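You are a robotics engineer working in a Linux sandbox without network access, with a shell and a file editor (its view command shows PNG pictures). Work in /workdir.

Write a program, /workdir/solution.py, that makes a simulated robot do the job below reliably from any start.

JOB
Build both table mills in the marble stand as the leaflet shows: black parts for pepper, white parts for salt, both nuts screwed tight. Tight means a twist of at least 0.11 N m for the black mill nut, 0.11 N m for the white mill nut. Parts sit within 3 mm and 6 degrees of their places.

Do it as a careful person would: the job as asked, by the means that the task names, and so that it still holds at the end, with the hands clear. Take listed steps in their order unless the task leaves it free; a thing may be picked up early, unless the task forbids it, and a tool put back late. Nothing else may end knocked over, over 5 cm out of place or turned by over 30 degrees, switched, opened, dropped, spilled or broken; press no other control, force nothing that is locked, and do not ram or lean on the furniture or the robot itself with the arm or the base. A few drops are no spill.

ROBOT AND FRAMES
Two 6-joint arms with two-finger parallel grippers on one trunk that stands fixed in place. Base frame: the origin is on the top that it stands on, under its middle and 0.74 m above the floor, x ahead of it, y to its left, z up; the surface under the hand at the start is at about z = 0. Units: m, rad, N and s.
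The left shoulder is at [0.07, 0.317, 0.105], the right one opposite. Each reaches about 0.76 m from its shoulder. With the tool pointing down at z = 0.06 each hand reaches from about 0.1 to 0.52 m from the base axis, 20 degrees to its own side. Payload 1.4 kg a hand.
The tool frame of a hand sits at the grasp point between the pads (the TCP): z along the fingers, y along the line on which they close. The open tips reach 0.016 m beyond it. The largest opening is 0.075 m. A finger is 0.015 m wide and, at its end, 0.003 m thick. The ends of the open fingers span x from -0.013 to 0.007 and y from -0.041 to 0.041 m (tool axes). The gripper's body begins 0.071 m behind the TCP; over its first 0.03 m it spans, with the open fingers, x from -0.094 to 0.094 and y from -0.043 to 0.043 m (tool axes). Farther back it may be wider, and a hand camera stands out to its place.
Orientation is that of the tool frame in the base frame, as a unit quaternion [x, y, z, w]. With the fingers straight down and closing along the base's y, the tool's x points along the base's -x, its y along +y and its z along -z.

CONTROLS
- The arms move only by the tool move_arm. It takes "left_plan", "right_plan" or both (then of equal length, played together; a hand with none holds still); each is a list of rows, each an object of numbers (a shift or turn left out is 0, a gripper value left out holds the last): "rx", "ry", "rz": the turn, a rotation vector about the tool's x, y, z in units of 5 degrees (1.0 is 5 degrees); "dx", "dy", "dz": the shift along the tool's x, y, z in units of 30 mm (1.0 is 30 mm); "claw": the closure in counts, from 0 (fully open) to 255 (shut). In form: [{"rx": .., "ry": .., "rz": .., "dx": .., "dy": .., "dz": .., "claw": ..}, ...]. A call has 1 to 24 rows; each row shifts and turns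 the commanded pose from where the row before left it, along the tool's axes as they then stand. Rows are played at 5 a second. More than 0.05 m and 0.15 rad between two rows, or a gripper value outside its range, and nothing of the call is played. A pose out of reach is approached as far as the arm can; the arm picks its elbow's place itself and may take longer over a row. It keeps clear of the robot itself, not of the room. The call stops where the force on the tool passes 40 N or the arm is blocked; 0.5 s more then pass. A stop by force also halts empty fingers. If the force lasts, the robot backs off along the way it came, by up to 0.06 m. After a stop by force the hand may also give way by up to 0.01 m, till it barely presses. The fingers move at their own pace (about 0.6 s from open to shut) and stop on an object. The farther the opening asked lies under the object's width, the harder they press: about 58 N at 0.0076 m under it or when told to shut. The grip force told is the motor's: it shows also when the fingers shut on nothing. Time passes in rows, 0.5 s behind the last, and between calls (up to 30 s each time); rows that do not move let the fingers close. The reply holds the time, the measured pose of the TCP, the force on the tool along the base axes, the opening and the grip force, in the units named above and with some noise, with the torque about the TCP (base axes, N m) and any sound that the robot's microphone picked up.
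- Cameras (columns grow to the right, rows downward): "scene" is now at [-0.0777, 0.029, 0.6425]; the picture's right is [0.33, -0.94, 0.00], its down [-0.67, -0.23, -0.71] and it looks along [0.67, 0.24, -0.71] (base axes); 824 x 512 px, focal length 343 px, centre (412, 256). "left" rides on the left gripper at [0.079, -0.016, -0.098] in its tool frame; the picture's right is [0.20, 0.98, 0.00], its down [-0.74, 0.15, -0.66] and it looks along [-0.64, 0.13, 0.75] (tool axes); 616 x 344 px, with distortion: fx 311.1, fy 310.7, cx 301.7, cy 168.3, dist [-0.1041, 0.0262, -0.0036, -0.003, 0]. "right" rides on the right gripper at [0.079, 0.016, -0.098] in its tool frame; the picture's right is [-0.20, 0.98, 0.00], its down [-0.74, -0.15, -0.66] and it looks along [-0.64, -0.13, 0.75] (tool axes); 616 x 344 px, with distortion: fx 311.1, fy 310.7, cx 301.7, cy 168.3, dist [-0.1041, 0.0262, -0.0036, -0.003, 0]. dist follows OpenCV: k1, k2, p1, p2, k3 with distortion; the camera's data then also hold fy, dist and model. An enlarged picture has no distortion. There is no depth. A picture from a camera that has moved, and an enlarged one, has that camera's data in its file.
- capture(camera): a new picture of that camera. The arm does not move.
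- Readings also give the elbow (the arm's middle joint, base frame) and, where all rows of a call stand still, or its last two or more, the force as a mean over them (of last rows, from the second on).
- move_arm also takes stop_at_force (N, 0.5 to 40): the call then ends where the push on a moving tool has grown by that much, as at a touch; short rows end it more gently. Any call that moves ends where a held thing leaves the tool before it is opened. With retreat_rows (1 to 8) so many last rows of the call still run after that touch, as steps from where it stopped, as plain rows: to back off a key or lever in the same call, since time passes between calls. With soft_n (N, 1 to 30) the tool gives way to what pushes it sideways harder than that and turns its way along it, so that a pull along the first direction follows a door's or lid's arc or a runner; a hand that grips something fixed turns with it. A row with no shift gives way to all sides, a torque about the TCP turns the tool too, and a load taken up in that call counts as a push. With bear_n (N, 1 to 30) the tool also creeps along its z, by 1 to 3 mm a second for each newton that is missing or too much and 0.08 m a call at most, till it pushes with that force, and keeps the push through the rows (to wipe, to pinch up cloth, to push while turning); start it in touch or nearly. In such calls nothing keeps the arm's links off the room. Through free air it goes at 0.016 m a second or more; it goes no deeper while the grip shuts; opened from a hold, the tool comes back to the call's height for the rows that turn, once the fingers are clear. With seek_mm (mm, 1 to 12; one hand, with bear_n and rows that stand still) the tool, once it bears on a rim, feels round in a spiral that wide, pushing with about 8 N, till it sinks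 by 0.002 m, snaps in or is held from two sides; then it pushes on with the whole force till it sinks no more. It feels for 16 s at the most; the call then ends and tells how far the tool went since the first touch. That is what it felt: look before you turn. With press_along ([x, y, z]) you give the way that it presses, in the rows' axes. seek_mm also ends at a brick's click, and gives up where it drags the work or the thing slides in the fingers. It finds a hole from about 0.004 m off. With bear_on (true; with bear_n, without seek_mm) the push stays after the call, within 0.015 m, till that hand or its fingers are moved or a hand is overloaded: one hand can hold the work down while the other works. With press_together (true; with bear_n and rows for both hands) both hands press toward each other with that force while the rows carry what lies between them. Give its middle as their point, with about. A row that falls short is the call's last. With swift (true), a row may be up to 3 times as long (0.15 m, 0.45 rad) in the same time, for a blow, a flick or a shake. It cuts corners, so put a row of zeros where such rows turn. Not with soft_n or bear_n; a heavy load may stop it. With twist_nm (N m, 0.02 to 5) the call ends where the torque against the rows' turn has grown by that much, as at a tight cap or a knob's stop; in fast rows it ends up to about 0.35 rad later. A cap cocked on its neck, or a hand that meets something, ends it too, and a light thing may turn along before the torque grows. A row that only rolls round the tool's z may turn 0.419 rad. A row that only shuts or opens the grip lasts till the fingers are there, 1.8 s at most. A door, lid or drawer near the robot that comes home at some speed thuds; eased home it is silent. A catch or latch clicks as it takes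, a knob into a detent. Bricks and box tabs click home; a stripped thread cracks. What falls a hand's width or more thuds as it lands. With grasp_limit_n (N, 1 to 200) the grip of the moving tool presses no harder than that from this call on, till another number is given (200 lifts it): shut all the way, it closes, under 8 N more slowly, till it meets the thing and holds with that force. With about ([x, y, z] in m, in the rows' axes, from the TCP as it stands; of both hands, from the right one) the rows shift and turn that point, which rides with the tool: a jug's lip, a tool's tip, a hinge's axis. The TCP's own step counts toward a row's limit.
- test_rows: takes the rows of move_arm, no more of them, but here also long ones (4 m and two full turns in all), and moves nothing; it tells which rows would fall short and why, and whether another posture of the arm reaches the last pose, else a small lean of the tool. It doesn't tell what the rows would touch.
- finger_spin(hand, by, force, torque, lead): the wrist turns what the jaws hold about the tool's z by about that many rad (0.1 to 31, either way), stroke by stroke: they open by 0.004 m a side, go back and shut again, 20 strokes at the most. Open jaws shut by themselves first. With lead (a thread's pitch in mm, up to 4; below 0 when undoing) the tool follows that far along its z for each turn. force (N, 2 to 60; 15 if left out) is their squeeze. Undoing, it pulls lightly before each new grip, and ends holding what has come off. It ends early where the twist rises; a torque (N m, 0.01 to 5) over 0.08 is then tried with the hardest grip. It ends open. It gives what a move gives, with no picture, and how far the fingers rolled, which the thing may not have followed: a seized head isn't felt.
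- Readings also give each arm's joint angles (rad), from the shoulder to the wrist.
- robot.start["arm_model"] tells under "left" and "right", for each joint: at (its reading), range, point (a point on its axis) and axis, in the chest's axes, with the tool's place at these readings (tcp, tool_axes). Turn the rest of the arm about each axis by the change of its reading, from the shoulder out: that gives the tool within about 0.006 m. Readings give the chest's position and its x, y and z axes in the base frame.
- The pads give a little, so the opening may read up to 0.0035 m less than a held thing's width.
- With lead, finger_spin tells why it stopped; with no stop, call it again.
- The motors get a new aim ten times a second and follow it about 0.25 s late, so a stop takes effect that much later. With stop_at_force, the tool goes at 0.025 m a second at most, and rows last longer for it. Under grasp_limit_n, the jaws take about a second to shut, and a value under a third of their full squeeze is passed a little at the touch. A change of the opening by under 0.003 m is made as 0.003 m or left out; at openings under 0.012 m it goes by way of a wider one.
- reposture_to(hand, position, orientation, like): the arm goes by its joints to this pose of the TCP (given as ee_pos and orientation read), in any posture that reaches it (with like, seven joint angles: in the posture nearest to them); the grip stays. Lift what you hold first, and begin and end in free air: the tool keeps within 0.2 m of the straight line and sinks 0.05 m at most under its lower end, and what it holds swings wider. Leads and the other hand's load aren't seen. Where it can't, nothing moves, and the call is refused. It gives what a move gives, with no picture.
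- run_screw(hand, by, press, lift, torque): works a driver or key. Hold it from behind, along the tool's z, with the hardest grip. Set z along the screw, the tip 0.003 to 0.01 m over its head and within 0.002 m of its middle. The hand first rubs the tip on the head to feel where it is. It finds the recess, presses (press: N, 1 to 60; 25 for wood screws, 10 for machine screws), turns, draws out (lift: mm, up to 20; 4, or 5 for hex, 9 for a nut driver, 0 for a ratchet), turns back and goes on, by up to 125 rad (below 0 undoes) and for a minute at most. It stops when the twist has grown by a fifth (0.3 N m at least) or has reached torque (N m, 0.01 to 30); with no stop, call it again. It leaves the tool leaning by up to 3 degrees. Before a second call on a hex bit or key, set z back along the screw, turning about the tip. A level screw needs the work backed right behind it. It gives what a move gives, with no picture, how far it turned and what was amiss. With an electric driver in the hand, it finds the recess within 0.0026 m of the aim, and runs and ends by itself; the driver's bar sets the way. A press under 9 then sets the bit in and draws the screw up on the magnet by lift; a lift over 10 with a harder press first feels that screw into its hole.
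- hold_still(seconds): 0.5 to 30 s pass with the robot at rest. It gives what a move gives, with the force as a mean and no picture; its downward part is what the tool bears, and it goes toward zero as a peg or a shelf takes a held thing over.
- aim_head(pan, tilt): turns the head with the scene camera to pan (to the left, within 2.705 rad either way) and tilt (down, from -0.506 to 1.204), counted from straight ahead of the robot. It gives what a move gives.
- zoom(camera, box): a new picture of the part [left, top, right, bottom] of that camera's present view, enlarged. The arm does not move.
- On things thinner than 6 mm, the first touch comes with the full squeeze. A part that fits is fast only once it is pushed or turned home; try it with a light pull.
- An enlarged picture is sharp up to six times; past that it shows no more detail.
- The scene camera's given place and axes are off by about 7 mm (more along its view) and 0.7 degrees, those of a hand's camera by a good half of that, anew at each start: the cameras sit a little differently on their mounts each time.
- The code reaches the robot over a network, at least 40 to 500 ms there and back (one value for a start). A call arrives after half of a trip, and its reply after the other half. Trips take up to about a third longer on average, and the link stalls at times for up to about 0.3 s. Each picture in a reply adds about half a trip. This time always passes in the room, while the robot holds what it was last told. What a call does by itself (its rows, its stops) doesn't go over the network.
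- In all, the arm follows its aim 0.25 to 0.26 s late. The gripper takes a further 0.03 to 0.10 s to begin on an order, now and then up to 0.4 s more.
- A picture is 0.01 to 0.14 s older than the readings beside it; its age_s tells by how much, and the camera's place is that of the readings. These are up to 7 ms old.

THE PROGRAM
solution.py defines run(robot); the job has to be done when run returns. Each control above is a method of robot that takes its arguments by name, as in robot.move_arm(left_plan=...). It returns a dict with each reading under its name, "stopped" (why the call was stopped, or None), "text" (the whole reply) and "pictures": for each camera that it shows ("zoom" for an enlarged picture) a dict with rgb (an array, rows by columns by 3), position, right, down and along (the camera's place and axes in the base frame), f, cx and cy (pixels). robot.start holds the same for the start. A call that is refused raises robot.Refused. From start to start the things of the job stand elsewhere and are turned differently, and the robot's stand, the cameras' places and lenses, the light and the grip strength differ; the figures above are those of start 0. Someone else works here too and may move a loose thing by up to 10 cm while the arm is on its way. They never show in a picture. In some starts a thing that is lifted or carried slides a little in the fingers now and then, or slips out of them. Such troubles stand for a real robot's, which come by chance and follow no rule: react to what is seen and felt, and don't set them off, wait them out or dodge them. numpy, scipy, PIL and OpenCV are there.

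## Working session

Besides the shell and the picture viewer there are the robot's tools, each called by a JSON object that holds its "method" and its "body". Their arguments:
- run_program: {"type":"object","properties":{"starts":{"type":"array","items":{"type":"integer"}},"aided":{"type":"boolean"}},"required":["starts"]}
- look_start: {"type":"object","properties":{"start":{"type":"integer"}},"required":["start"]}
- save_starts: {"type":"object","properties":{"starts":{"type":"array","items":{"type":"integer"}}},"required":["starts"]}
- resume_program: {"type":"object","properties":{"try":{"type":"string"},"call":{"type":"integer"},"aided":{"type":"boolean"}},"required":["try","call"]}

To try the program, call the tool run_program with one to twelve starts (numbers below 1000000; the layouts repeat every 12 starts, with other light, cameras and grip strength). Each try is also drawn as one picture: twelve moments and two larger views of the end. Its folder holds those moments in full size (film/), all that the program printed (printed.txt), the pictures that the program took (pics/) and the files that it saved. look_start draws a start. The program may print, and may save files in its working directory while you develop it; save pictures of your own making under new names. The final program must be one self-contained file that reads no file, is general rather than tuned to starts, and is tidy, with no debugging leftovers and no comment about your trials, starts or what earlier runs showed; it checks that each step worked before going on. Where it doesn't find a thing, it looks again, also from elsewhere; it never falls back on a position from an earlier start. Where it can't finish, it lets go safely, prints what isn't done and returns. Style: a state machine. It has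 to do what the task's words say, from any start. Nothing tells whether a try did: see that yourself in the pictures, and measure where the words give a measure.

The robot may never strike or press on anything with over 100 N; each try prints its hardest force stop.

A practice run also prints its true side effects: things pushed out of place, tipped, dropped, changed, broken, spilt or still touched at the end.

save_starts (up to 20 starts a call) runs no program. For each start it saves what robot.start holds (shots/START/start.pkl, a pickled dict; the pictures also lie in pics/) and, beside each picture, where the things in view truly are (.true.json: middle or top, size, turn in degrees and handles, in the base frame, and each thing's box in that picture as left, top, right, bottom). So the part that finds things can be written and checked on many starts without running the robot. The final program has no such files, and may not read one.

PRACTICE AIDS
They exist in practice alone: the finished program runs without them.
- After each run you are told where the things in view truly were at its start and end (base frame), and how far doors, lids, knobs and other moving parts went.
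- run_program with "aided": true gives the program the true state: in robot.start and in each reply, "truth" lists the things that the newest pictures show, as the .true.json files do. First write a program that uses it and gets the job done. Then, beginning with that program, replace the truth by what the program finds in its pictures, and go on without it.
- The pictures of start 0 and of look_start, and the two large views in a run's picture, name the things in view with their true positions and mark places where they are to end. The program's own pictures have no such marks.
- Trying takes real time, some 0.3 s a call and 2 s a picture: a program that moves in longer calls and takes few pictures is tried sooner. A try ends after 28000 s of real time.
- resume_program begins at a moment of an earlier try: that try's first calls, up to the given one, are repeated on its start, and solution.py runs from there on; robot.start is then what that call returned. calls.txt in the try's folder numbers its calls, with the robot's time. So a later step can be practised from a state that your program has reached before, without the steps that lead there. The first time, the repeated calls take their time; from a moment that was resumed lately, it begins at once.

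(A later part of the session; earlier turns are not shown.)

```bash
cd /workdir/dev; cat p8_pick.py
```

```text
# ---------------------------------------------------------------------------------- picking and putting down

HOLDS = {"jar": 0.076, "spring": 0.011, "ring": 0.012, "cone": 0.009, "crown": 0.025, "nut": 0.005}  # fingertips' height
TOPPLES = {"jar": 0.25, "spring": 0.55, "ring": 0.8, "cone": 0.5, "crown": 0.65, "nut": 0.8}   # tilts that it rights itself from
GRIP_FORCE = 30
# Heights of a part's underside over the well's floor: where it may catch on its way in, each with the
# play that it has there; and where it is let go.
GATES = {"jar": [(0.014, 1.2 * MM)], "spring": [(0.148, 1.5 * MM), (0.140, 0.7 * MM)],
         "ring": [(0.148, 4 * MM), (0.102, 0.95 * MM)], "cone": [(0.148, 1.5 * MM), (0.140, 0.6 * MM)],
         "crown": [(0.148, 4 * MM), (0.103, 1.2 * MM), (0.096, 0.7 * MM)], "nut": [(0.149, 1.2 * MM)]}
HOVERS = {kind: gates[0][0] + 0.025 for kind, gates in GATES.items()}
RELEASES = {"jar": 0.0, "spring": 0.112, "ring": 0.096, "cone": 0.120, "crown": 0.090, "nut": 0.146}


class Gone(Trouble):
    """A part is not where it was thought to be."""


def table_leans(kind, hold):
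    """The leans at which the hand can stand a part on the table that it holds at this height of it."""
    return np.arange(-0.5, 0.62 + 7.5 * (hold if kind == "jar" else SHAPES[kind].height / 2), 0.05)


def holds_on(thing):
    """The stretches of a part's height where the fingertips may take it; None for taking it by its ends."""
    height = thing.shape.height
    if thing.lying and thing.kind == "jar":
        return [(0.03, 0.078), (0.122, 0.138)]      # its body and its shaft
    if thing.lying:
        return [(height / 2,) * 2] + [None] * (thing.kind != "spring")
    return [(HOLDS[thing.kind] if thing.upright else height - HOLDS["nut" if height < 0.03 else thing.kind],) * 2]


def borne_out(fit, least):
    """Whether a close look shows the part. A spring's outline is faint, but its coils are full of detail."""
    if fit.shape is SHAPES["spring"]:
        return fit.score > least - 0.1 and fit.detail().mean() > (0.4 if fit.score > least + 0.1 else 0.8)
    return fit.score > least


class Grasp:
    """How an arm is to get at a part: with the tool at `pose` to grip it, or to push it from there by `stroke`.

    The hand takes its first look from `back` behind that pose.
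    """

    def __init__(self, arm, thing, pose, opening, back, stroke=None):
        self.arm, self.thing, self.pose, self.opening, self.back, self.stroke = arm, thing, pose, opening, back, stroke

    def goal(self):
        """The tool's pose in the arm's readings, going by where this arm last saw the part."""
        return self.thing.sightings.get(self.arm, self.thing.pose) * self.thing.pose.inverse() * self.pose

    def allowed(self, margin=0.0):
        """Whether the robot would make this grasp's moves, even if the part lay off by the margin."""
        self.arm.open(self.opening)
        goal = self.goal()
        shifts = [-goal.axis * self.back * t for t in (1, 0.5, 0)] + [level(angle) * margin for angle in TURNS[::6]]
        shifts += [UP * 0.03] if self.stroke is None else [self.stroke / 2, self.stroke]
        return self.arm.reaches([goal.shifted(shift) for shift in shifts])


class Picker:
    """Takes parts off the table and puts them down again."""

    STROKE = 0.055  # of a push

    def __init__(self, crew):
        self.crew, self.world = crew, crew.world
        self.whim = 0.0     # how much chance has a say in its choices, so that a failure does not repeat itself

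    def explore(self, rate, low, high, count):
        """Rates random points of a box, then more around the cheapest; gives the best free ones that differ in the tool's axes.

        `rate` takes an array for each of the box's sides, and gives arrays: cost, whether free, the tool's axes, and more.
        """
        points = self.crew.chance.uniform(low, high, (count, len(low)))
        ratings = rate(*points.T)
        for spread in (0.05, 0.02):
            seeds = points[np.argsort(ratings[0])[:25]].repeat(12, axis=0)
            more = np.clip(self.crew.chance.normal(seeds, spread * np.subtract(high, low)), low, high)
            points, ratings = np.vstack([points, more]), [np.concatenate(pair) for pair in zip(ratings, rate(*more.T))]
        cost, free, R, *rest = ratings
        free, chosen = np.nonzero(free)[0], []
        while len(free) and len(chosen) < 30:
            best = free[np.argmin(cost[free])]
            chosen.append([values[best] for values in (cost, R, *rest)])
            free = free[norm((R[free] - R[best]).reshape(-1, 9)) > 0.2]
        return chosen

    def leans_over(self, mill, kind, leans):
        """Which of these leans let the left hand bring a part over its mill, with its camera looking on from the side."""
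        steps = np.arange(0.1, 0.71, 0.05)
        R = pointing(*grid(TURNS, steps))
        tips = mill.well + UP * (HOLDS[kind] + HOVERS[kind])
        slack = self.crew.left.chain.solve(tips - R @ TIPS, R)[1].reshape(len(TURNS), -1)
        return np.interp(leans, steps, (slack > 0.15).sum(axis=0), left=0, right=0) >= (7 if kind == "nut" else 3)

    def planner_for(self, arm, thing, opening):
        floor = max(thing.pose.point(thing.shape.corners)[:, 2].min(), 0.0)
        return self.crew.planner(arm, opening, without=(thing, BOARD if floor > 0.005 else None, STAND if floor > 0.02 else None)), floor

    @staticmethod
    def unseen(arm, thing, p, R, solids):
        """For each pose of the tool, the share of the part that is hidden from the hand's camera."""
        eyes = p + R @ arm.camera.place
        solids = [(shape, pose) for shape, pose in solids if shape.gap(pose, thing.middle[None])[0] < 0.2]
        return np.mean([np.any([np.zeros(len(eyes))] + [shape.hides(pose, eyes, point) for shape, pose in solids], axis=0)
                        for point in thing.middle + circle(0, 0, 0.003, thing.shape.radius + 0.003)[:40:10]], axis=0)

    def grasps(self, arm, thing, mill, holds, cramped):
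        """This arm's best free grasps, as (cost, Grasp); each fits the part in or serves toward that.

        For a `cramped` place, the fingers open less, the hand may lean any way and it comes nearer for its first look.
        """
        shape, kind, axis = thing.shape, thing.kind, thing.pose.axis
        endwise, holds = holds is None, holds or (shape.height / 2,) * 2
        width, tall = shape.height if endwise else shape.width_at(holds[0]), kind == "jar" and thing.upright
        opening, back = min(width + (0.012 if cramped else 0.02), WIDEST), 0.055 if cramped and not tall else 0.08
        planner, floor = self.planner_for(arm, thing, opening)
        by_shaft, screens = bool(width < shape.radius), planner.solids
        planner.solids = screens + [(JAR_BODY, thing.pose)] * by_shaft

        def rate(yaw, lean, side, hold):
            R = pointing(bearing(axis) + np.pi * ((yaw > 0) + endwise / 2) if thing.lying else yaw, lean, side)
            depth = np.clip((shape.radius - 0.001 - 0.008 * np.abs(np.sin(lean))) / np.cos(lean), 0, 0.012) * thing.lying
            tips = thing.pose.p + axis * hold[:, None] + R[..., 2] * depth[:, None]
            if thing.upright:
                cost = np.abs(lean - 0.35) + 1.5 * ~(self.leans_over(mill, kind, lean) & (arm is self.crew.left))
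            elif endwise:
                cost = 4 + np.abs(lean - 0.3)
            else:
                up = -np.einsum("nij,i->nj", R, axis)
                wanted = np.arctan2(up[:, 0], up[:, 2])[:, None] + np.pi * np.arange(1 + shape.reversible)
                tilt = vec(*(np.abs(wrap(row[:, None] - table_leans(kind, height))).min() for row, height in zip(wanted, hold)))
                cost = 3 * tilt + 1.5 * (tilt > TOPPLES[kind]) + 0.6 * (thing.lying & shape.reversible & (lean < 0)) + by_shaft
            lower_tip = tips[:, 2] - floor - opening / 2 * np.abs(np.sin(side))
            p = tips + UP * np.maximum(0.003 * cramped - lower_tip, 0)[:, None] - R @ TIPS
            ways = [p - R[..., 2] * back * t for t in np.linspace(0, 1, 5)] + [p + UP * 0.03]
            q, slack, room = planner.judge(np.stack(ways, axis=1), R[:, None], floor)
            cost += planner.discomfort(slack, room) + 0.25 * np.abs(q[:, 0, 5]) + 3 * np.abs(side) + 0.5 * cramped
            cost += sum(1.5 * np.exp(-norm((R - other).reshape(-1, 9)) ** 2) for other in thing.shunned)
            free = room > -0.003
            cost[free] += 2 * sum(self.unseen(arm, thing, ways[k][free], R[free], screens) for k in (0, 4))
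            return cost, free, R, p

        least = 0.5 if tall else -0.8 if cramped else 0.1 if thing.upright else -0.5
        most, sway = (0.8, 0.5 * (not tall)) if cramped else (0.65, 0.0)
        found = self.explore(rate, (-np.pi, least, -sway, holds[0]), (np.pi, most, sway, holds[1]), 2400 if cramped else 400)
        return [(cost, Grasp(arm, thing, Pose(p, R), opening, back)) for cost, R, p in found]

    def push_offs(self, arm, thing):
        """This arm's best pushes with shut fingers that get a part more into the open, as (cost, Grasp)."""
        planner, floor = self.planner_for(arm, thing, 0.0)
        ways, body = np.array([level(angle) for angle in TURNS[::2]]), thing.pose.point(filling(thing.shape)[:, :3])
        path = body + (ways[:, None] * np.linspace(0, self.STROKE, 6)[:, None])[:, :, None]
        space = clearance(planner.solids, path, 0.003, most=0.06)
        centre = thing.pose.on_axis(min(thing.shape.height / 2, 0.045))
        awkward = np.abs(norm(centre + ways * self.STROKE * vec(0, 1)[:, None, None] - arm.chain.base) - 0.33)
        useful = (space.min(axis=1) > min(space[0, 0], 0.002) - 0.001) & (space[:, -1] > min(space[0, 0] + 0.008, 0.05))
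        useful &= awkward[1] < np.maximum(awkward[0] - 0.01, 0.17)

        def rate(number, yaw, lean, side, gap, aside):
            number = number.astype(int) % len(ways)
            way, R = ways[number], pointing(yaw, lean, side)
            gap = gap + ((centre - body) @ way.T).max(axis=0)
            p = at_height(centre, floor + 0.006) - way * gap[:, None] + np.cross(UP, way) * aside[:, None] * thing.shape.radius - R @ TIPS
            stations = [p - R[..., 2] * back for back in (0.06, 0.04, 0.02)] + [p + way * self.STROKE * t for t in (0, 0.3, 0.7, 1)]
            q, slack, room = planner.judge(np.stack(stations, axis=1), R[:, None], floor)
            on_part = clearance([(thing.shape, thing.pose)], *planner.chain.balls(q[:, :4], planner.carried)).min(axis=1)
            free = (room > -0.003) & (on_part > 0) & useful[number]
            cost = planner.discomfort(slack, room) - 40 * space[number, -1] + 10 * awkward[1, number] + 2 * np.abs(aside) + 10 * ~free
            cost[free] += 4 * self.unseen(arm, thing, stations[0][free], R[free], planner.solids)
            return cost, free, R, p, way

        found = self.explore(rate, (0, -np.pi, -0.65, -0.45, 0.011, -0.4), (len(ways), np.pi, 0.65, 0.45, 0.023, 0.4), 4000)
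        return [(cost, Grasp(arm, thing, Pose(p, R), 0.03, 0.06, way * self.STROKE)) for cost, R, p, way in found]

    def choose(self, things, mill):
        """The grasp of one of these parts that promises the least trouble; a push if none is free or many failed; else None."""
        pairs, chance = list(itertools.product(self.crew.arms, things)), self.crew.chance
        means = [(self.grasps(arm, thing, mill, holds, cramped) for arm, thing in pairs for holds in holds_on(thing) for cramped in (False, True)),
                 (self.push_offs(arm, thing) for arm, thing in pairs)]
        for offers in means[::-1 if min(len(thing.shunned) for thing in things) % 4 == 3 else 1]:
            offers = sorted(itertools.chain(*offers),
                            key=lambda offer: offer[0] + offer[1].thing.tries - offer[1].thing.score + self.whim * chance.random())
            for margin, (_, grasp) in itertools.product((0.007, 0.002), offers[:50]):
                if grasp.allowed(margin):
                    return grasp
        return None

    def shove(self, grasp):
        """Pushes a part out of a place where no grasp gets at it."""
        arm, thing = grasp.arm, grasp.thing
        if not self.find(grasp):
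            return
        start = grasp.goal()
        arm.open(0.0)
        arm.settle(start.shifted(-start.axis * 0.03), 0.002)
        if not arm.slide(start, step=0.005, stop_at_force=12):
            arm.slide(start.shifted(grasp.stroke), step=0.004, stop_at_force=12)
        arm.slide(arm.pose.shifted(-arm.pose.axis * 0.06), step=0.01)
        self.world.replace(thing, Thing(thing.kind, thing.colour, thing.pose.shifted(0.7 * grasp.stroke)))

    def look(self, arm, shape, guess, spread, tilt, others=()):
        view = arm.camera.look(guess.point(shape.corners), 1.5 * spread + 0.003)
        return Fit(view, shape, guess, spread, tilt, screens=arm.fingers() + list(others)).run()

    def furniture_by(self, thing, pose):
        """The furniture as placed for an arm that sees this part at this pose."""
        shift = pose.on_axis(thing.shape.height / 2) - thing.middle
        return [(shape, place.shifted(shift)) for shape, place in self.world.furniture()]

    def recognise(self, arm, thing):
        """Finds the part from where the hand waits; it may be of a like kind, or lie otherwise than was thought."""
        doubt, wire = 0.024 if thing.rough else 0.013, thing.kind == "spring"
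        guess = thing.sightings.get(arm, thing.pose)
        view = arm.camera.look(guess.point(thing.shape.corners), 3 * doubt)
        first = Fit(view, thing.shape, guess, lopsided(thing.middle - view.eye, doubt / 2, doubt), 0.07, arm.fingers()).run(4)
        view = arm.camera.look(first.pose.point(thing.shape.corners), 0.012 + thing.shape.radius / 2)
        middle = first.pose.on_axis(thing.shape.height / 2)
        screens = arm.fingers() + self.furniture_by(thing, first.pose)
        kinds = next(set(kinds) for kinds in Spot.KINDS.values() if thing.kind in kinds) & {kind for kind, _ in self.world.wanted()}
        fits = [(thing.kind, Fit(view, thing.shape, first.pose, 0.003, 0.04, screens).run())]
        large, spread = thing.shape.radius > 0.02, lopsided(middle - view.eye, 0.005, 0.004)
        for lying in (False, True):
            if fits[0][1].score > (0.65 if large else 0.8) and lying and not thing.lying and not wire:
                break
            for kind in [thing.kind] if lying or large else sorted(kinds):
                for axis, height in stances(kind, lying):
                    point = view.on_plane(view.project(middle), middle[2] - thing.rest_height + height)
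                    guess = Pose.along(point - axis * SHAPES[kind].height / 2, axis)
                    fits.append((kind, Fit(view, SHAPES[kind], guess, spread, vec(0.07, 0.07, 0.2), screens).run(3 if wire else 1)))
        merits = np.array([fit.evidence + 0.04 * (abs(fit.pose.axis @ thing.pose.axis) > 0.9) for _, fit in fits])
        if wire:    # the right pose of a spring is the one that takes in all its coils
            covered = np.array([fit.detail().sum() for _, fit in fits])
            merits += covered / (covered.max() + 1)
        self.fits = [fits[i] for i in np.argsort(-merits)]  #DBG
        kind, fit = fits[np.argmax(merits)]
        if fit.share < (0.3 if kind == "jar" else 0.45) or not borne_out(fit, 0.55):
            raise Gone(f"the {thing} is not where it was seen")
        return Thing(kind, colour_of(fit, [thing.colour]), fit.pose, fit.score)

    def find(self, grasp):
        """Looks at the part from just behind the grasp; tells whether that is still good. If not, notes what was seen."""
        arm, thing = grasp.arm, grasp.thing
        thing.tries += 0.3
        thing.shunned.append(grasp.pose.R)
        arm.open(grasp.opening)
        goal = grasp.goal()
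        self.crew.travel(arm, arm.chain.solve(goal.p - goal.axis * grasp.back, goal.R)[0])
        seen = self.recognise(arm, thing)
        axis = seen.pose.axis * (-1 if seen.shape.reversible and seen.pose.axis @ thing.pose.axis < 0 else 1)
        off, surprise = seen.middle - thing.middle, norm(seen.middle - thing.sightings.get(arm, thing.pose).on_axis(thing.shape.height / 2))
        if str(seen) == str(thing) and angle_between(axis, thing.pose.axis) < 0.4 and norm(off) < (0.015 if thing.rough else 0.06):
            thing.sightings[arm] = thing.pose.turned(turn_onto(thing.pose.axis, axis), thing.middle).shifted(off)
            return surprise < 0.028 and grasp.allowed()
        if seen.among(other for other in self.world.loose if other is not thing and other.colour == seen.colour):
            raise Gone(f"the {thing} was mistaken for the {seen}")
        self.world.replace(thing, seen)
        return False

    def pick(self, grasp):
        """Goes to the part and takes it; tells whether it did."""
        arm, thing = grasp.arm, grasp.thing
        if not self.find(grasp):
            return False
        thing.opening = grasp.opening
        pose = thing.sightings.pop(arm)
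        self.close_in(arm, thing, pose, grasp.pose.inverse() * thing.pose, self.furniture_by(thing, pose))
        self.world.loose.remove(thing)
        arm.slide(arm.pose.shifted(UP * 0.03), step=0.008)
        arm.check_load()
        arm.review_grip()
        return True

    def close_in(self, arm, thing, pose, grip, screens):
        """Steers the open hand, by its camera, until the part lies in it as `grip` says, and shuts it."""
        for back in (0.035, 0.012, 0.0, 0.0, 0.0):
            goal = pose * grip.inverse()
            touched = arm.slide(goal.shifted(-goal.axis * back), step=0.008 if back else 0.004, stop_at_force=None if back > 0.02 else 12)
            fit = self.look(arm, thing.shape, pose, 0.005 if back > 0.02 else 0.003, 0.02, screens)
            if borne_out(fit, 0.45):
                pose = fit.pose
            elif back > 0.02 or touched or not borne_out(fit, 0.3):
                raise Trouble(f"the {thing} was lost from sight")
            miss = norm(arm.pose.local(pose.on_axis(thing.shape.height / 2)) - grip.on_axis(thing.shape.height / 2))
            if not back and miss < (0.003 if touched or thing.shape.radius > 0.02 else 0.0013):
                break
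        if miss > 0.005:
            raise Trouble(f"the fingers did not get round the {thing}")
        arm.take(thing, pose, GRIP_FORCE)

    def resting_place(self, arm):
        """The tool's pose that stands the held part, as upright as it can, on a free spot that suits the left hand.

        A part that is going to topple is turned so that the next grasp can stand it up.
        """
        thing, world = arm.load, self.world
        shape, grip = thing.shape, arm.grip
        spots = np.stack(grid(np.arange(0.16, 0.5, 0.02), np.arange(-0.16, 0.6, 0.02), [0.012]), axis=1)
        reach = norm((spots - self.crew.left.chain.base)[:, :2])
        space = clearance(world.solids(), spots[:, None], shape.radius, most=0.07)
        merit = space - 0.2 * np.abs(reach - 0.33) - 0.05 * norm(spots - arm.pose.p)
        merit[(space < 0.02) | (reach < 0.2) | (reach > 0.5) | (norm(spots - arm.chain.base) > 0.58)] = -1
        order = np.argsort(-merit)[:60:3]
        leans = table_leans(thing.kind, grip.local(TIPS)[2])
        heights = pointing(0.0, leans)[:, 2] @ grip.axis
        leans = np.r_[leans[np.argsort(-(np.abs(heights) if shape.reversible else heights))[:4]], 0.3]
        number, yaw, lean = grid(order, TURNS[::2], leans)
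        R = pointing(yaw, lean)
        axis = R @ grip.axis
        tilt = np.arccos(np.abs(axis[:, 2]) if shape.reversible else axis[:, 2])
        cost = 4 * tilt - 20 * merit[number] + self.whim * self.crew.chance.random(len(R))
        planner, topples = self.crew.planner(arm, thing.opening), tilt > TOPPLES[thing.kind]
        if topples.any():
            next_grasps = [pointing(bearing(axis[topples]) + turn, tip)[:, None] for turn, tip in ((0.0, -0.5), (np.pi, 0.65))]
            worries = [planner.discomfort(*planner.judge(spots[number[topples], None] - axes @ TIPS + UP * np.c_[[0.02, 0.05]], axes)[1:])
                       for axes in next_grasps]
            cost[topples] += 2 + 2 * np.minimum(np.minimum(*worries), 2)
        p = spots[number] - R @ grip.on_axis(shape.height / 2)
        p[:, 2] = -(grip.point(shape.corners) @ R[:, 2].T).min(axis=0)
        ways = np.stack([p, p + UP * 0.025, p - R[..., 2] * 0.06], axis=1)
        q, slack, room = planner.judge(ways, R[:, None])
        best = np.argmin(cost + planner.discomfort(slack, room) + 0.25 * np.abs(q[:, 0, 5]))
        if room[best] < 0:
            raise Trouble(f"there is no free spot for the {thing}")
        return Pose(p[best], R[best])

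    def put_down(self, arm):
        """Stands the held part on the table; if it has turned in the fingers on the way, chooses its place anew."""
        thing = arm.load
        for _ in range(2):
            goal, grip = self.resting_place(arm), arm.grip
            self.crew.travel(arm, arm.chain.solve(goal.p + UP * 0.025, goal.R)[0])
            arm.review_grip()
            if angle_between(grip.axis, arm.grip.axis) < 0.1:
                break
        arm.settle(goal.shifted(UP * 0.014), 0.002)
        arm.slide(goal.shifted(-UP * 0.016), step=0.002, stop_at_force=6)
        thing.pose = arm.pose * arm.grip
        arm.let_go()
        arm.slide(arm.pose.shifted(-arm.pose.axis * 0.06), step=0.01)
        self.world.replace(None, thing)
```

```bash
cd /workdir/dev; cat p1_base.py p4_world.py p6_plan.py
```

```text
"""Builds a pepper mill and a salt mill in their marble stand.

The left hand assembles. The right hand fetches what the left cannot reach and lends its camera
for a view from the side. Lengths are in m and angles in rad, unless a name or a note says mm.
"""
import contextlib
import copy
import itertools
import re

import cv2
import numpy as np
from scipy import ndimage
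from scipy.linalg import block_diag
from scipy.sparse.csgraph import shortest_path
from scipy.spatial import ConvexHull
from scipy.spatial.distance import cdist
from scipy.spatial.transform import Rotation

MM = 0.001
UP = np.array([0.0, 0.0, 1.0])


class Trouble(Exception):
    """A step did not work; the state machine decides what is tried next."""


# ---------------------------------------------------------------------------------- geometry

def vec(*values):
    return np.array(values, float)


def norm(v):
    return np.sqrt(np.einsum("...i,...i", v, v))


def unit(v):
    return v / np.maximum(norm(v), 1e-12)[..., None]


def wrap(angle):
    return (angle + np.pi) % (2 * np.pi) - np.pi


def level(angle):
    """The level direction with this bearing."""
    return vec(np.cos(angle), np.sin(angle), 0.0)


def bearing(v):
    return np.arctan2(v[..., 1], v[..., 0])


def at_height(point, z):
    return vec(point[0], point[1], z)


def grid(*ranges):
    return [values.ravel() for values in np.meshgrid(*ranges, indexing="ij")]


def rot(rotvec):
    return Rotation.from_rotvec(rotvec).as_matrix()


def rotvec_of(matrix):
    return Rotation.from_matrix(matrix).as_rotvec()


def angle_between(a, b):
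    return np.arctan2(norm(np.cross(a, b)), np.sum(a * b, axis=-1))


def turn_onto(a, b):
    """The shortest turn that takes direction a to direction b, as a rotation vector."""
    axis = np.cross(a, b)
    if norm(axis) < 1e-9:
        axis = np.cross(a, vec(0.6, 0.8, 0.0))
    return unit(axis) * angle_between(a, b)


def lopsided(way, along, across):
    """An ellipsoid, as a matrix, that reaches `along` this way and `across` all others."""
    return across * np.eye(3) + (along - across) * np.outer(unit(way), unit(way))


class Pose:
    """A place p and axes R (as columns)."""

    def __init__(self, p, R=None):
        self.p = np.array(p, float)
        self.R = np.eye(3) if R is None else np.array(R, float)

    @staticmethod
    def along(p, axis):
        return Pose(p, rot(turn_onto(UP, axis)))

    @property
    def axis(self):
        return self.R[:, 2]

    def point(self, local):
        return np.asarray(local) @ self.R.T + self.p

    def local(self, points):
        return (np.asarray(points) - self.p) @ self.R

    def on_axis(self, height):
        return self.p + self.axis * height

    def __mul__(self, other):
        return Pose(self.point(other.p), self.R @ other.R)

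    def inverse(self):
        return Pose(-self.p @ self.R, self.R.T)

    def shifted(self, shift):
        return Pose(self.p + shift, self.R)

    def turned(self, rotvec, about):
        R = rot(rotvec)
        return Pose(about + R @ (self.p - about), R @ self.R)


ORIGIN = Pose(np.zeros(3))


# ---------------------------------------------------------------------------------- the world

COLOURS = ("black", "white")
STEPS = ("jar", "spring", "ring", "cone", "crown", "nut")       # the leaflet's order
STEEL = ("spring", "crown")                                     # these fit either mill


class Thing:
    """A part of a mill; its pose has its origin in the middle of the part's underside."""

    def __init__(self, kind, colour, pose, score=1.0):
        self.kind, self.colour, self.pose, self.score = kind, "steel" if kind in STEEL else colour, pose, score
        self.shape, self.tries = SHAPES[kind], 0
        self.rough = False      # whether it was only seen from afar by a hand's camera that had no bearings
        self.shunned = []       # the tool's axes in the grasps that were tried on it
        self.sightings = {}     # by arm: its pose in that arm's readings
        self.opening = min(2 * self.shape.radius + 0.02, WIDEST)

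    def __str__(self):
        return f"{self.colour} {self.kind}"

    @property
    def middle(self):
        return self.pose.on_axis(self.shape.height / 2)

    @property
    def upright(self):
        return self.pose.axis[2] > 0.7

    @property
    def lying(self):
        return abs(self.pose.axis[2]) <= 0.7

    @property
    def rest_height(self):
        """How high its middle is over what it rests on."""
        return self.shape.radius if self.lying else self.shape.height / 2

    def hidden(self, screens, eye):
        points = self.pose.point(self.shape.corners[::4])
        return np.any([shape.hides(pose, points, eye) for shape, pose in screens if pose is not self.pose], axis=0).mean() > 0.3

    def among(self, things):
        return any(self.kind == other.kind and norm(self.middle - other.middle) < 0.02 + self.shape.radius for other in things)


class Mill:
    """One mill as far as it is built."""

    def __init__(self, colour):
        self.colour, self.well = colour, None
        self.checked, self.tight = True, False  # whether its last part was seen to sit right; whether its nut is tight
        self.parts, self.shapes = [], []        # with each part, the shape of all up to it

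    def __str__(self):
        return "pepper mill" if self.colour == "black" else "salt mill"

    @property
    def shape(self):
        return self.shapes[-1]

    def add(self, kind):
        self.shapes.append(self.shape.topped(SHAPES[kind], SEATS[kind]) if self.parts else SHAPES[kind])
        self.parts.append(kind)
        self.checked = False

    def remove(self):
        del self.parts[-1], self.shapes[-1]
        self.checked = True

    def needs(self):
        """The (kind, colour) of the parts that are still to come, in their order."""
        return [(kind, "steel" if kind in STEEL else self.colour) for kind in STEPS[len(self.parts):]]


class World:
    """What is known of the table, as (shape, pose) pairs and Things."""

    FEET = [(Block.slab(72, 200, 12), Pose((0.06, y, 0))) for y in (-0.3, 0.3)] + [(drum(54, 30), Pose((0.01, 0, 0)))]
    TURRETS = [(drum(42, 140), Pose((0.065, y, 0))) for y in (-0.3, 0.3)]
    MAST = (drum(38, 700), ORIGIN)
    # The robot keeps its hands out of these, which lie over its arms' plates.
    KEEP_OUT = [(Balls(np.linspace(-0.072, 0.072, 9)[:, None] * vec(0, 1, 0), np.full(9, 0.039)), Pose((0.06, y, 0.041)))
                for y in (-0.3, 0.3)]

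    def __init__(self):
        self.room, self.clutter, self.loose = [], [], []
        self.stand = self.board = None
        self.mills = [Mill(colour) for colour in COLOURS]

    def fixtures(self, without=()):
        solids = self.FEET + self.room + [(STAND, self.stand)] * bool(self.stand and STAND not in without)
        return solids + [(mill.shape, Pose(mill.well)) for mill in self.mills if mill.parts and mill not in without]

    def furniture(self):
        """What stands fixed and may hide things."""
        return self.TURRETS + self.fixtures()

    def pegs(self):
        return [(PEG, self.board * Pose(peg)) for peg in PEGS] if self.board else []

    def solids(self, without=()):
        """What a hand has to keep clear of."""
        solids = self.fixtures(without) + self.clutter + self.pegs() + self.KEEP_OUT + [self.MAST]
        solids += [(BOARD, self.board)] * bool(self.board and BOARD not in without)
        return solids + [(thing.shape, thing.pose) for thing in self.loose if thing not in without]

    def landmarks(self):
        """The solids whose edges are known."""
        solids = self.furniture() + [(PLATES, ORIGIN)] + [(BOARD, self.board)] * bool(self.board)
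        solids = [(shape, pose) for shape, pose in solids if (shape.lines if isinstance(shape, Block) else shape.rims)]
        return solids[::-1] + [(thing.shape, thing.pose) for thing in self.loose if not thing.rough]

    def replace(self, old, new):
        """Notes a part that a hand has seen or put down, as resting squarely on what is under it."""
        axis = unit(new.pose.axis * (vec(1, 1, 0) if new.lying else UP))
        axis = axis * (-1 if new.shape.reversible and axis[2] < 0 else 1)
        middle = at_height(new.middle, self.floor(new.middle) + new.rest_height)
        new.pose = Pose.along(middle - axis * new.shape.height / 2, axis)
        new.tries, new.shunned, new.sightings = (old.tries, old.shunned, {}) if old else (0, [], {})
        self.loose = [thing for thing in self.loose if thing is not old] + [new]

    def floor(self, point):
        """The height of what a part would stand on here."""
        slabs = [(shape, pose) for shape, pose in ((STAND, self.stand), (BOARD, self.board)) if pose]
        return max((shape.height for shape, pose in slabs if shape.gap(pose, at_height(point, 0.004)) < 0), default=0.0)

    @staticmethod
    def within_reach(points):
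        return (np.hypot(points[..., 0] - 0.06, np.abs(points[..., 1]) - 0.3) < 0.68) & (points[..., 0] > -0.03) & (norm(points[..., :2]) > 0.085)

    def wanted(self):
        """The (kind, colour) of each part that is not built in yet."""
        return [part for mill in self.mills for part in mill.needs()]


def less(wanted, things):
    """What remains of a list of (kind, colour) when these things are taken from it."""
    rest = list(wanted)
    for thing in things:
        if (thing.kind, thing.colour) in rest:
            rest.remove((thing.kind, thing.colour))
    return rest


def clearance(solids, centres, radii, most=0.04):
    """The least gap between any of the balls and any solid, up to `most`; balls lie along the last axis."""
    points = centres.reshape(-1, 3)
    radii = np.broadcast_to(radii, centres.shape[:-1]).ravel()
    gaps = np.full(len(points), most)
    for shape, pose in solids:
        corners = pose.point(shape.corners)
        low, high = corners.min(axis=0) - most, corners.max(axis=0) + most
        near = np.arange(len(points))
        for k in (2, 1, 0):
            near = near[(points[near, k] + radii[near] > low[k]) & (points[near, k] - radii[near] < high[k])]
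        if len(near):
            gaps[near] = np.minimum(gaps[near], shape.gap(pose, points[near]) - radii[near])
    return gaps.reshape(centres.shape[:-1]).min(axis=-1)

# ---------------------------------------------------------------------------------- planning

PARK = vec(0.0, -0.5, 1.1, 0.97, 0.0, 0.0)      # out of the head camera's sight of the table
TURNS = np.arange(-np.pi, np.pi, np.pi / 18)


def filling(shape):
    """Small balls (x, y, z, radius) just under a part's skin."""
    return np.array([(*point, 3) for r, low, high in shape.drums
                     for z in np.linspace(low + 3, high - 3, int((high - low) / 25) + 2)
                     for point in circle(0, 0, z, r - 3)[:40:5 if r > 7 else 40]]) * MM


class Planner:
    """Judges an arm's postures against solids, and finds ways among them."""

    MARGIN = 0.012

    def __init__(self, arm, solids, opening, chance):
        self.arm, self.chain, self.solids, self.chance = arm, arm.chain, solids, chance
        self.carried = self.chain.hand_balls(opening)
        self.carried[:, 3] += np.minimum(0.06 * norm(self.carried[:, :3] - TIPS), 0.01)
        if arm.load:
            load = filling(arm.load.shape)
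            self.carried = np.vstack([self.carried, np.c_[arm.grip.point(load[:, :3]), load[:, 3]]])

    def room(self, q):
        """For each posture, the least gap to a solid or to the arm itself, and the lowest point's height."""
        centres, radii = self.chain.balls(q, self.carried)
        hand, shoulder = slice(len(self.carried) + 2), centres[..., -1:, :]
        off, upper_arm = centres[..., hand, :] - shoulder, unit(centres[..., -2:-1, :] - shoulder)
        along = np.clip(np.sum(off * upper_arm, axis=-1), 0, Chain.UPPER)
        own = np.minimum(norm(off) - 0.045, norm(off - along[..., None] * upper_arm) - 0.03) - radii[hand]
        gaps = np.minimum(clearance(self.solids, centres[..., :-2, :], radii[:-2]), own.min(axis=-1))
        return gaps, (centres[..., 2] - radii).min(axis=-1)

    def judge(self, p, R, floor=0.0):
        """Takes rows of tool poses. Gives their postures and, by row, the least slack and room."""
        q, slack = self.chain.solve(p, np.broadcast_to(R, p.shape + (3,)))
        slack = slack.min(axis=1)
        room = np.full(len(p), -1.0)
        if (slack > 0.04).any():
            gaps, lowest = self.room(q[slack > 0.04])
            room[slack > 0.04] = np.where(lowest.min(axis=1) > floor - 0.004, gaps.min(axis=1), -1.0)
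        return q, slack, room

    @staticmethod
    def discomfort(slack, room):
        return 3 * np.maximum(0.25 - slack, 0) + np.maximum(vec(0.03, 0.012, 0.002) - room[:, None], 0) @ vec(12, 70, 300)

    def hiding(self, postures, points, eye):
        """For each posture, the share of these points that the arm hides from the eye."""
        centres, radii = self.chain.balls(postures, self.carried)
        return np.array([Balls.cover(row, radii, points, eye).mean() for row in centres])

    def near(self, q):
        """Postures above and behind this one."""
        p, R = self.chain.links(q)[:2]
        shifts = np.array([way * length for way in (UP, -R[:, 2]) for length in (0.03, 0.07, 0.12)])
        moved, slack = self.chain.solve(p + shifts, np.broadcast_to(R, (len(shifts), 3, 3)))
        raised = [q + vec(0, -back, fold, 0, 0, 0) for back in (0.2, 0.45, 0.8) for fold in (0.0, 0.6 * back)]
        return list(moved[slack > 0]) + raised + [vec(q[0], -0.3, 1.3, 1.2, 0, 0)]

    def passable(self, a, b, ends, margin):
        """Whether the even move from a to b keeps the margin; near the `ends` of the way, less will do."""
        count = int(max(norm(self.chain.links(a)[0] - self.chain.links(b)[0]) / 0.01, np.abs(b - a).max() / 0.03)) + 2
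        q = np.linspace(a, b, count)
        p, out = self.chain.links(q)[0], self.chain.outreach(q)
        needed = np.min([gap - 0.002 + 0.25 * norm(p - place) for place, gap in ends], axis=0)
        return out.min() > min(0.04, self.chain.outreach(self.arm.posture) - 0.002) and np.all(np.minimum(*self.room(q)) > np.minimum(needed, margin))

    def route(self, goal):
        """The shortest free way from the arm's posture to this one, over a growing set of stops."""
        stops = [self.arm.posture, goal]
        ends = [(self.chain.links(q)[0], min(gaps[0] for gaps in self.room(q[None]))) for q in stops]
        stops += [np.clip(q, Chain.LOW + 0.05, Chain.HIGH - 0.05) for end in stops for q in self.near(end)]
        for margin in self.MARGIN * vec(1.5, 1.0, 0.7, 0.4):
            q = np.array(stops)
            q = q[(np.minimum(*self.room(q)) > margin / 2) | (np.arange(len(q)) < 2)]
            p = self.chain.links(q)[0]
            lengths, free = cdist(p, p) + 0.1 * cdist(q, q) + 0.03, set()
            while (before := shortest_path(lengths, indices=1, return_predecessors=True)[1])[0] >= 0:
                way = [0]
                while way[-1] != 1:
                    way.append(before[way[-1]])
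                for i, j in zip(way, way[1:]):
                    if (i, j) not in free and not self.passable(q[i], q[j], ends, margin):
                        lengths[i, j] = lengths[j, i] = 0.0
                        break
                    free.add((i, j))
                else:
                    return q[way]
            more = q[self.chance.integers(len(q), size=16)] + self.chance.normal(0, 0.25, (16, 6))
            stops += list(np.clip(more, Chain.LOW + 0.05, Chain.HIGH - 0.05))
        raise Trouble(f"there is no free way for the {self.arm.name} arm")

    def vantage(self, points, screens, leans, partner, shunned):
        """A posture from which the hand's camera sees these points well, or None.

        It looks across, and keeps clear of, the sight of an eye at `partner`, and stays away from the `shunned` places.
        """
        camera = self.arm.camera
        yaw, lean, distance = grid(TURNS + self.chance.uniform(0, 0.17), leans, (0.21, 0.25, 0.3, 0.36, 0.44))
        R = pointing(yaw, lean)
        sight = R @ camera.sight
        eyes = points.mean(axis=0) - distance[:, None] * sight
        q, slack, room = self.judge((eyes - R @ camera.place)[:, None], R[:, None], floor=0.03)
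        good = (room > 0.02) & (slack > 0.1)
        if not good.any():
            return None
        q, across = q[good, 0], unit((points.mean(axis=0) - partner) * vec(1, 1, 0))
        hidden = [np.any([shape.hides(pose, eyes[good], point) for shape, pose in screens], axis=0) for point in points]
        cost = 4 * np.mean(hidden, axis=0) + 3 * self.hiding(q, points, partner) + 2 * (sight[good] @ across) ** 2
        cost += 2.5 * distance[good] + 10 * (0.04 - room[good]) + np.maximum(0.3 - slack[good], 0)
        cost += sum(2 * np.exp(-(norm(eyes[good] - eye) / 0.08) ** 2) for eye in shunned)
        return q[np.argmin(cost)]


class Crew:
    """The arms and the head camera, with what they know of the table."""

    def __init__(self, robot):
        self.link = Link(robot)
        self.left, self.right = self.arms = Arm(self.link, "left", 1), Arm(self.link, "right", -1)
        self.world, self.head, self.chance = World(), None, np.random.default_rng(0)

    def planner(self, arm, opening=None, without=()):
        other = self.right if arm is self.left else self.left
        return Planner(arm, self.world.solids(without) + [other.body()], arm.opening if opening is None else opening, self.chance)

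    def travel(self, arm, posture):
        arm.sweep(self.planner(arm).route(posture))
        goal = Pose(*arm.chain.links(posture)[:2])
        if norm(arm.pose.p - goal.p) > 0.03:
            raise Trouble(f"the {arm.name} arm did not get to where it was sent")
        arm.check_load()

    def park(self, arm):
        if np.abs(arm.posture - PARK).max() > 0.15:
            self.travel(arm, PARK)

    def wake(self):
        """Parks both arms, by a way that only draws them up and in, and trues all cameras."""
        for arm in self.arms:
            start = arm.posture
            raised = start - vec(0, 0.5, 0, 0, 0, 0)
            arm.sweep([start, raised, np.r_[PARK[0], raised[1:]]])
            arm.camera.true_up()
            arm.sweep([arm.posture, PARK])
            arm.camera.true_up()
        self.head = HeadCamera(self.link)
```

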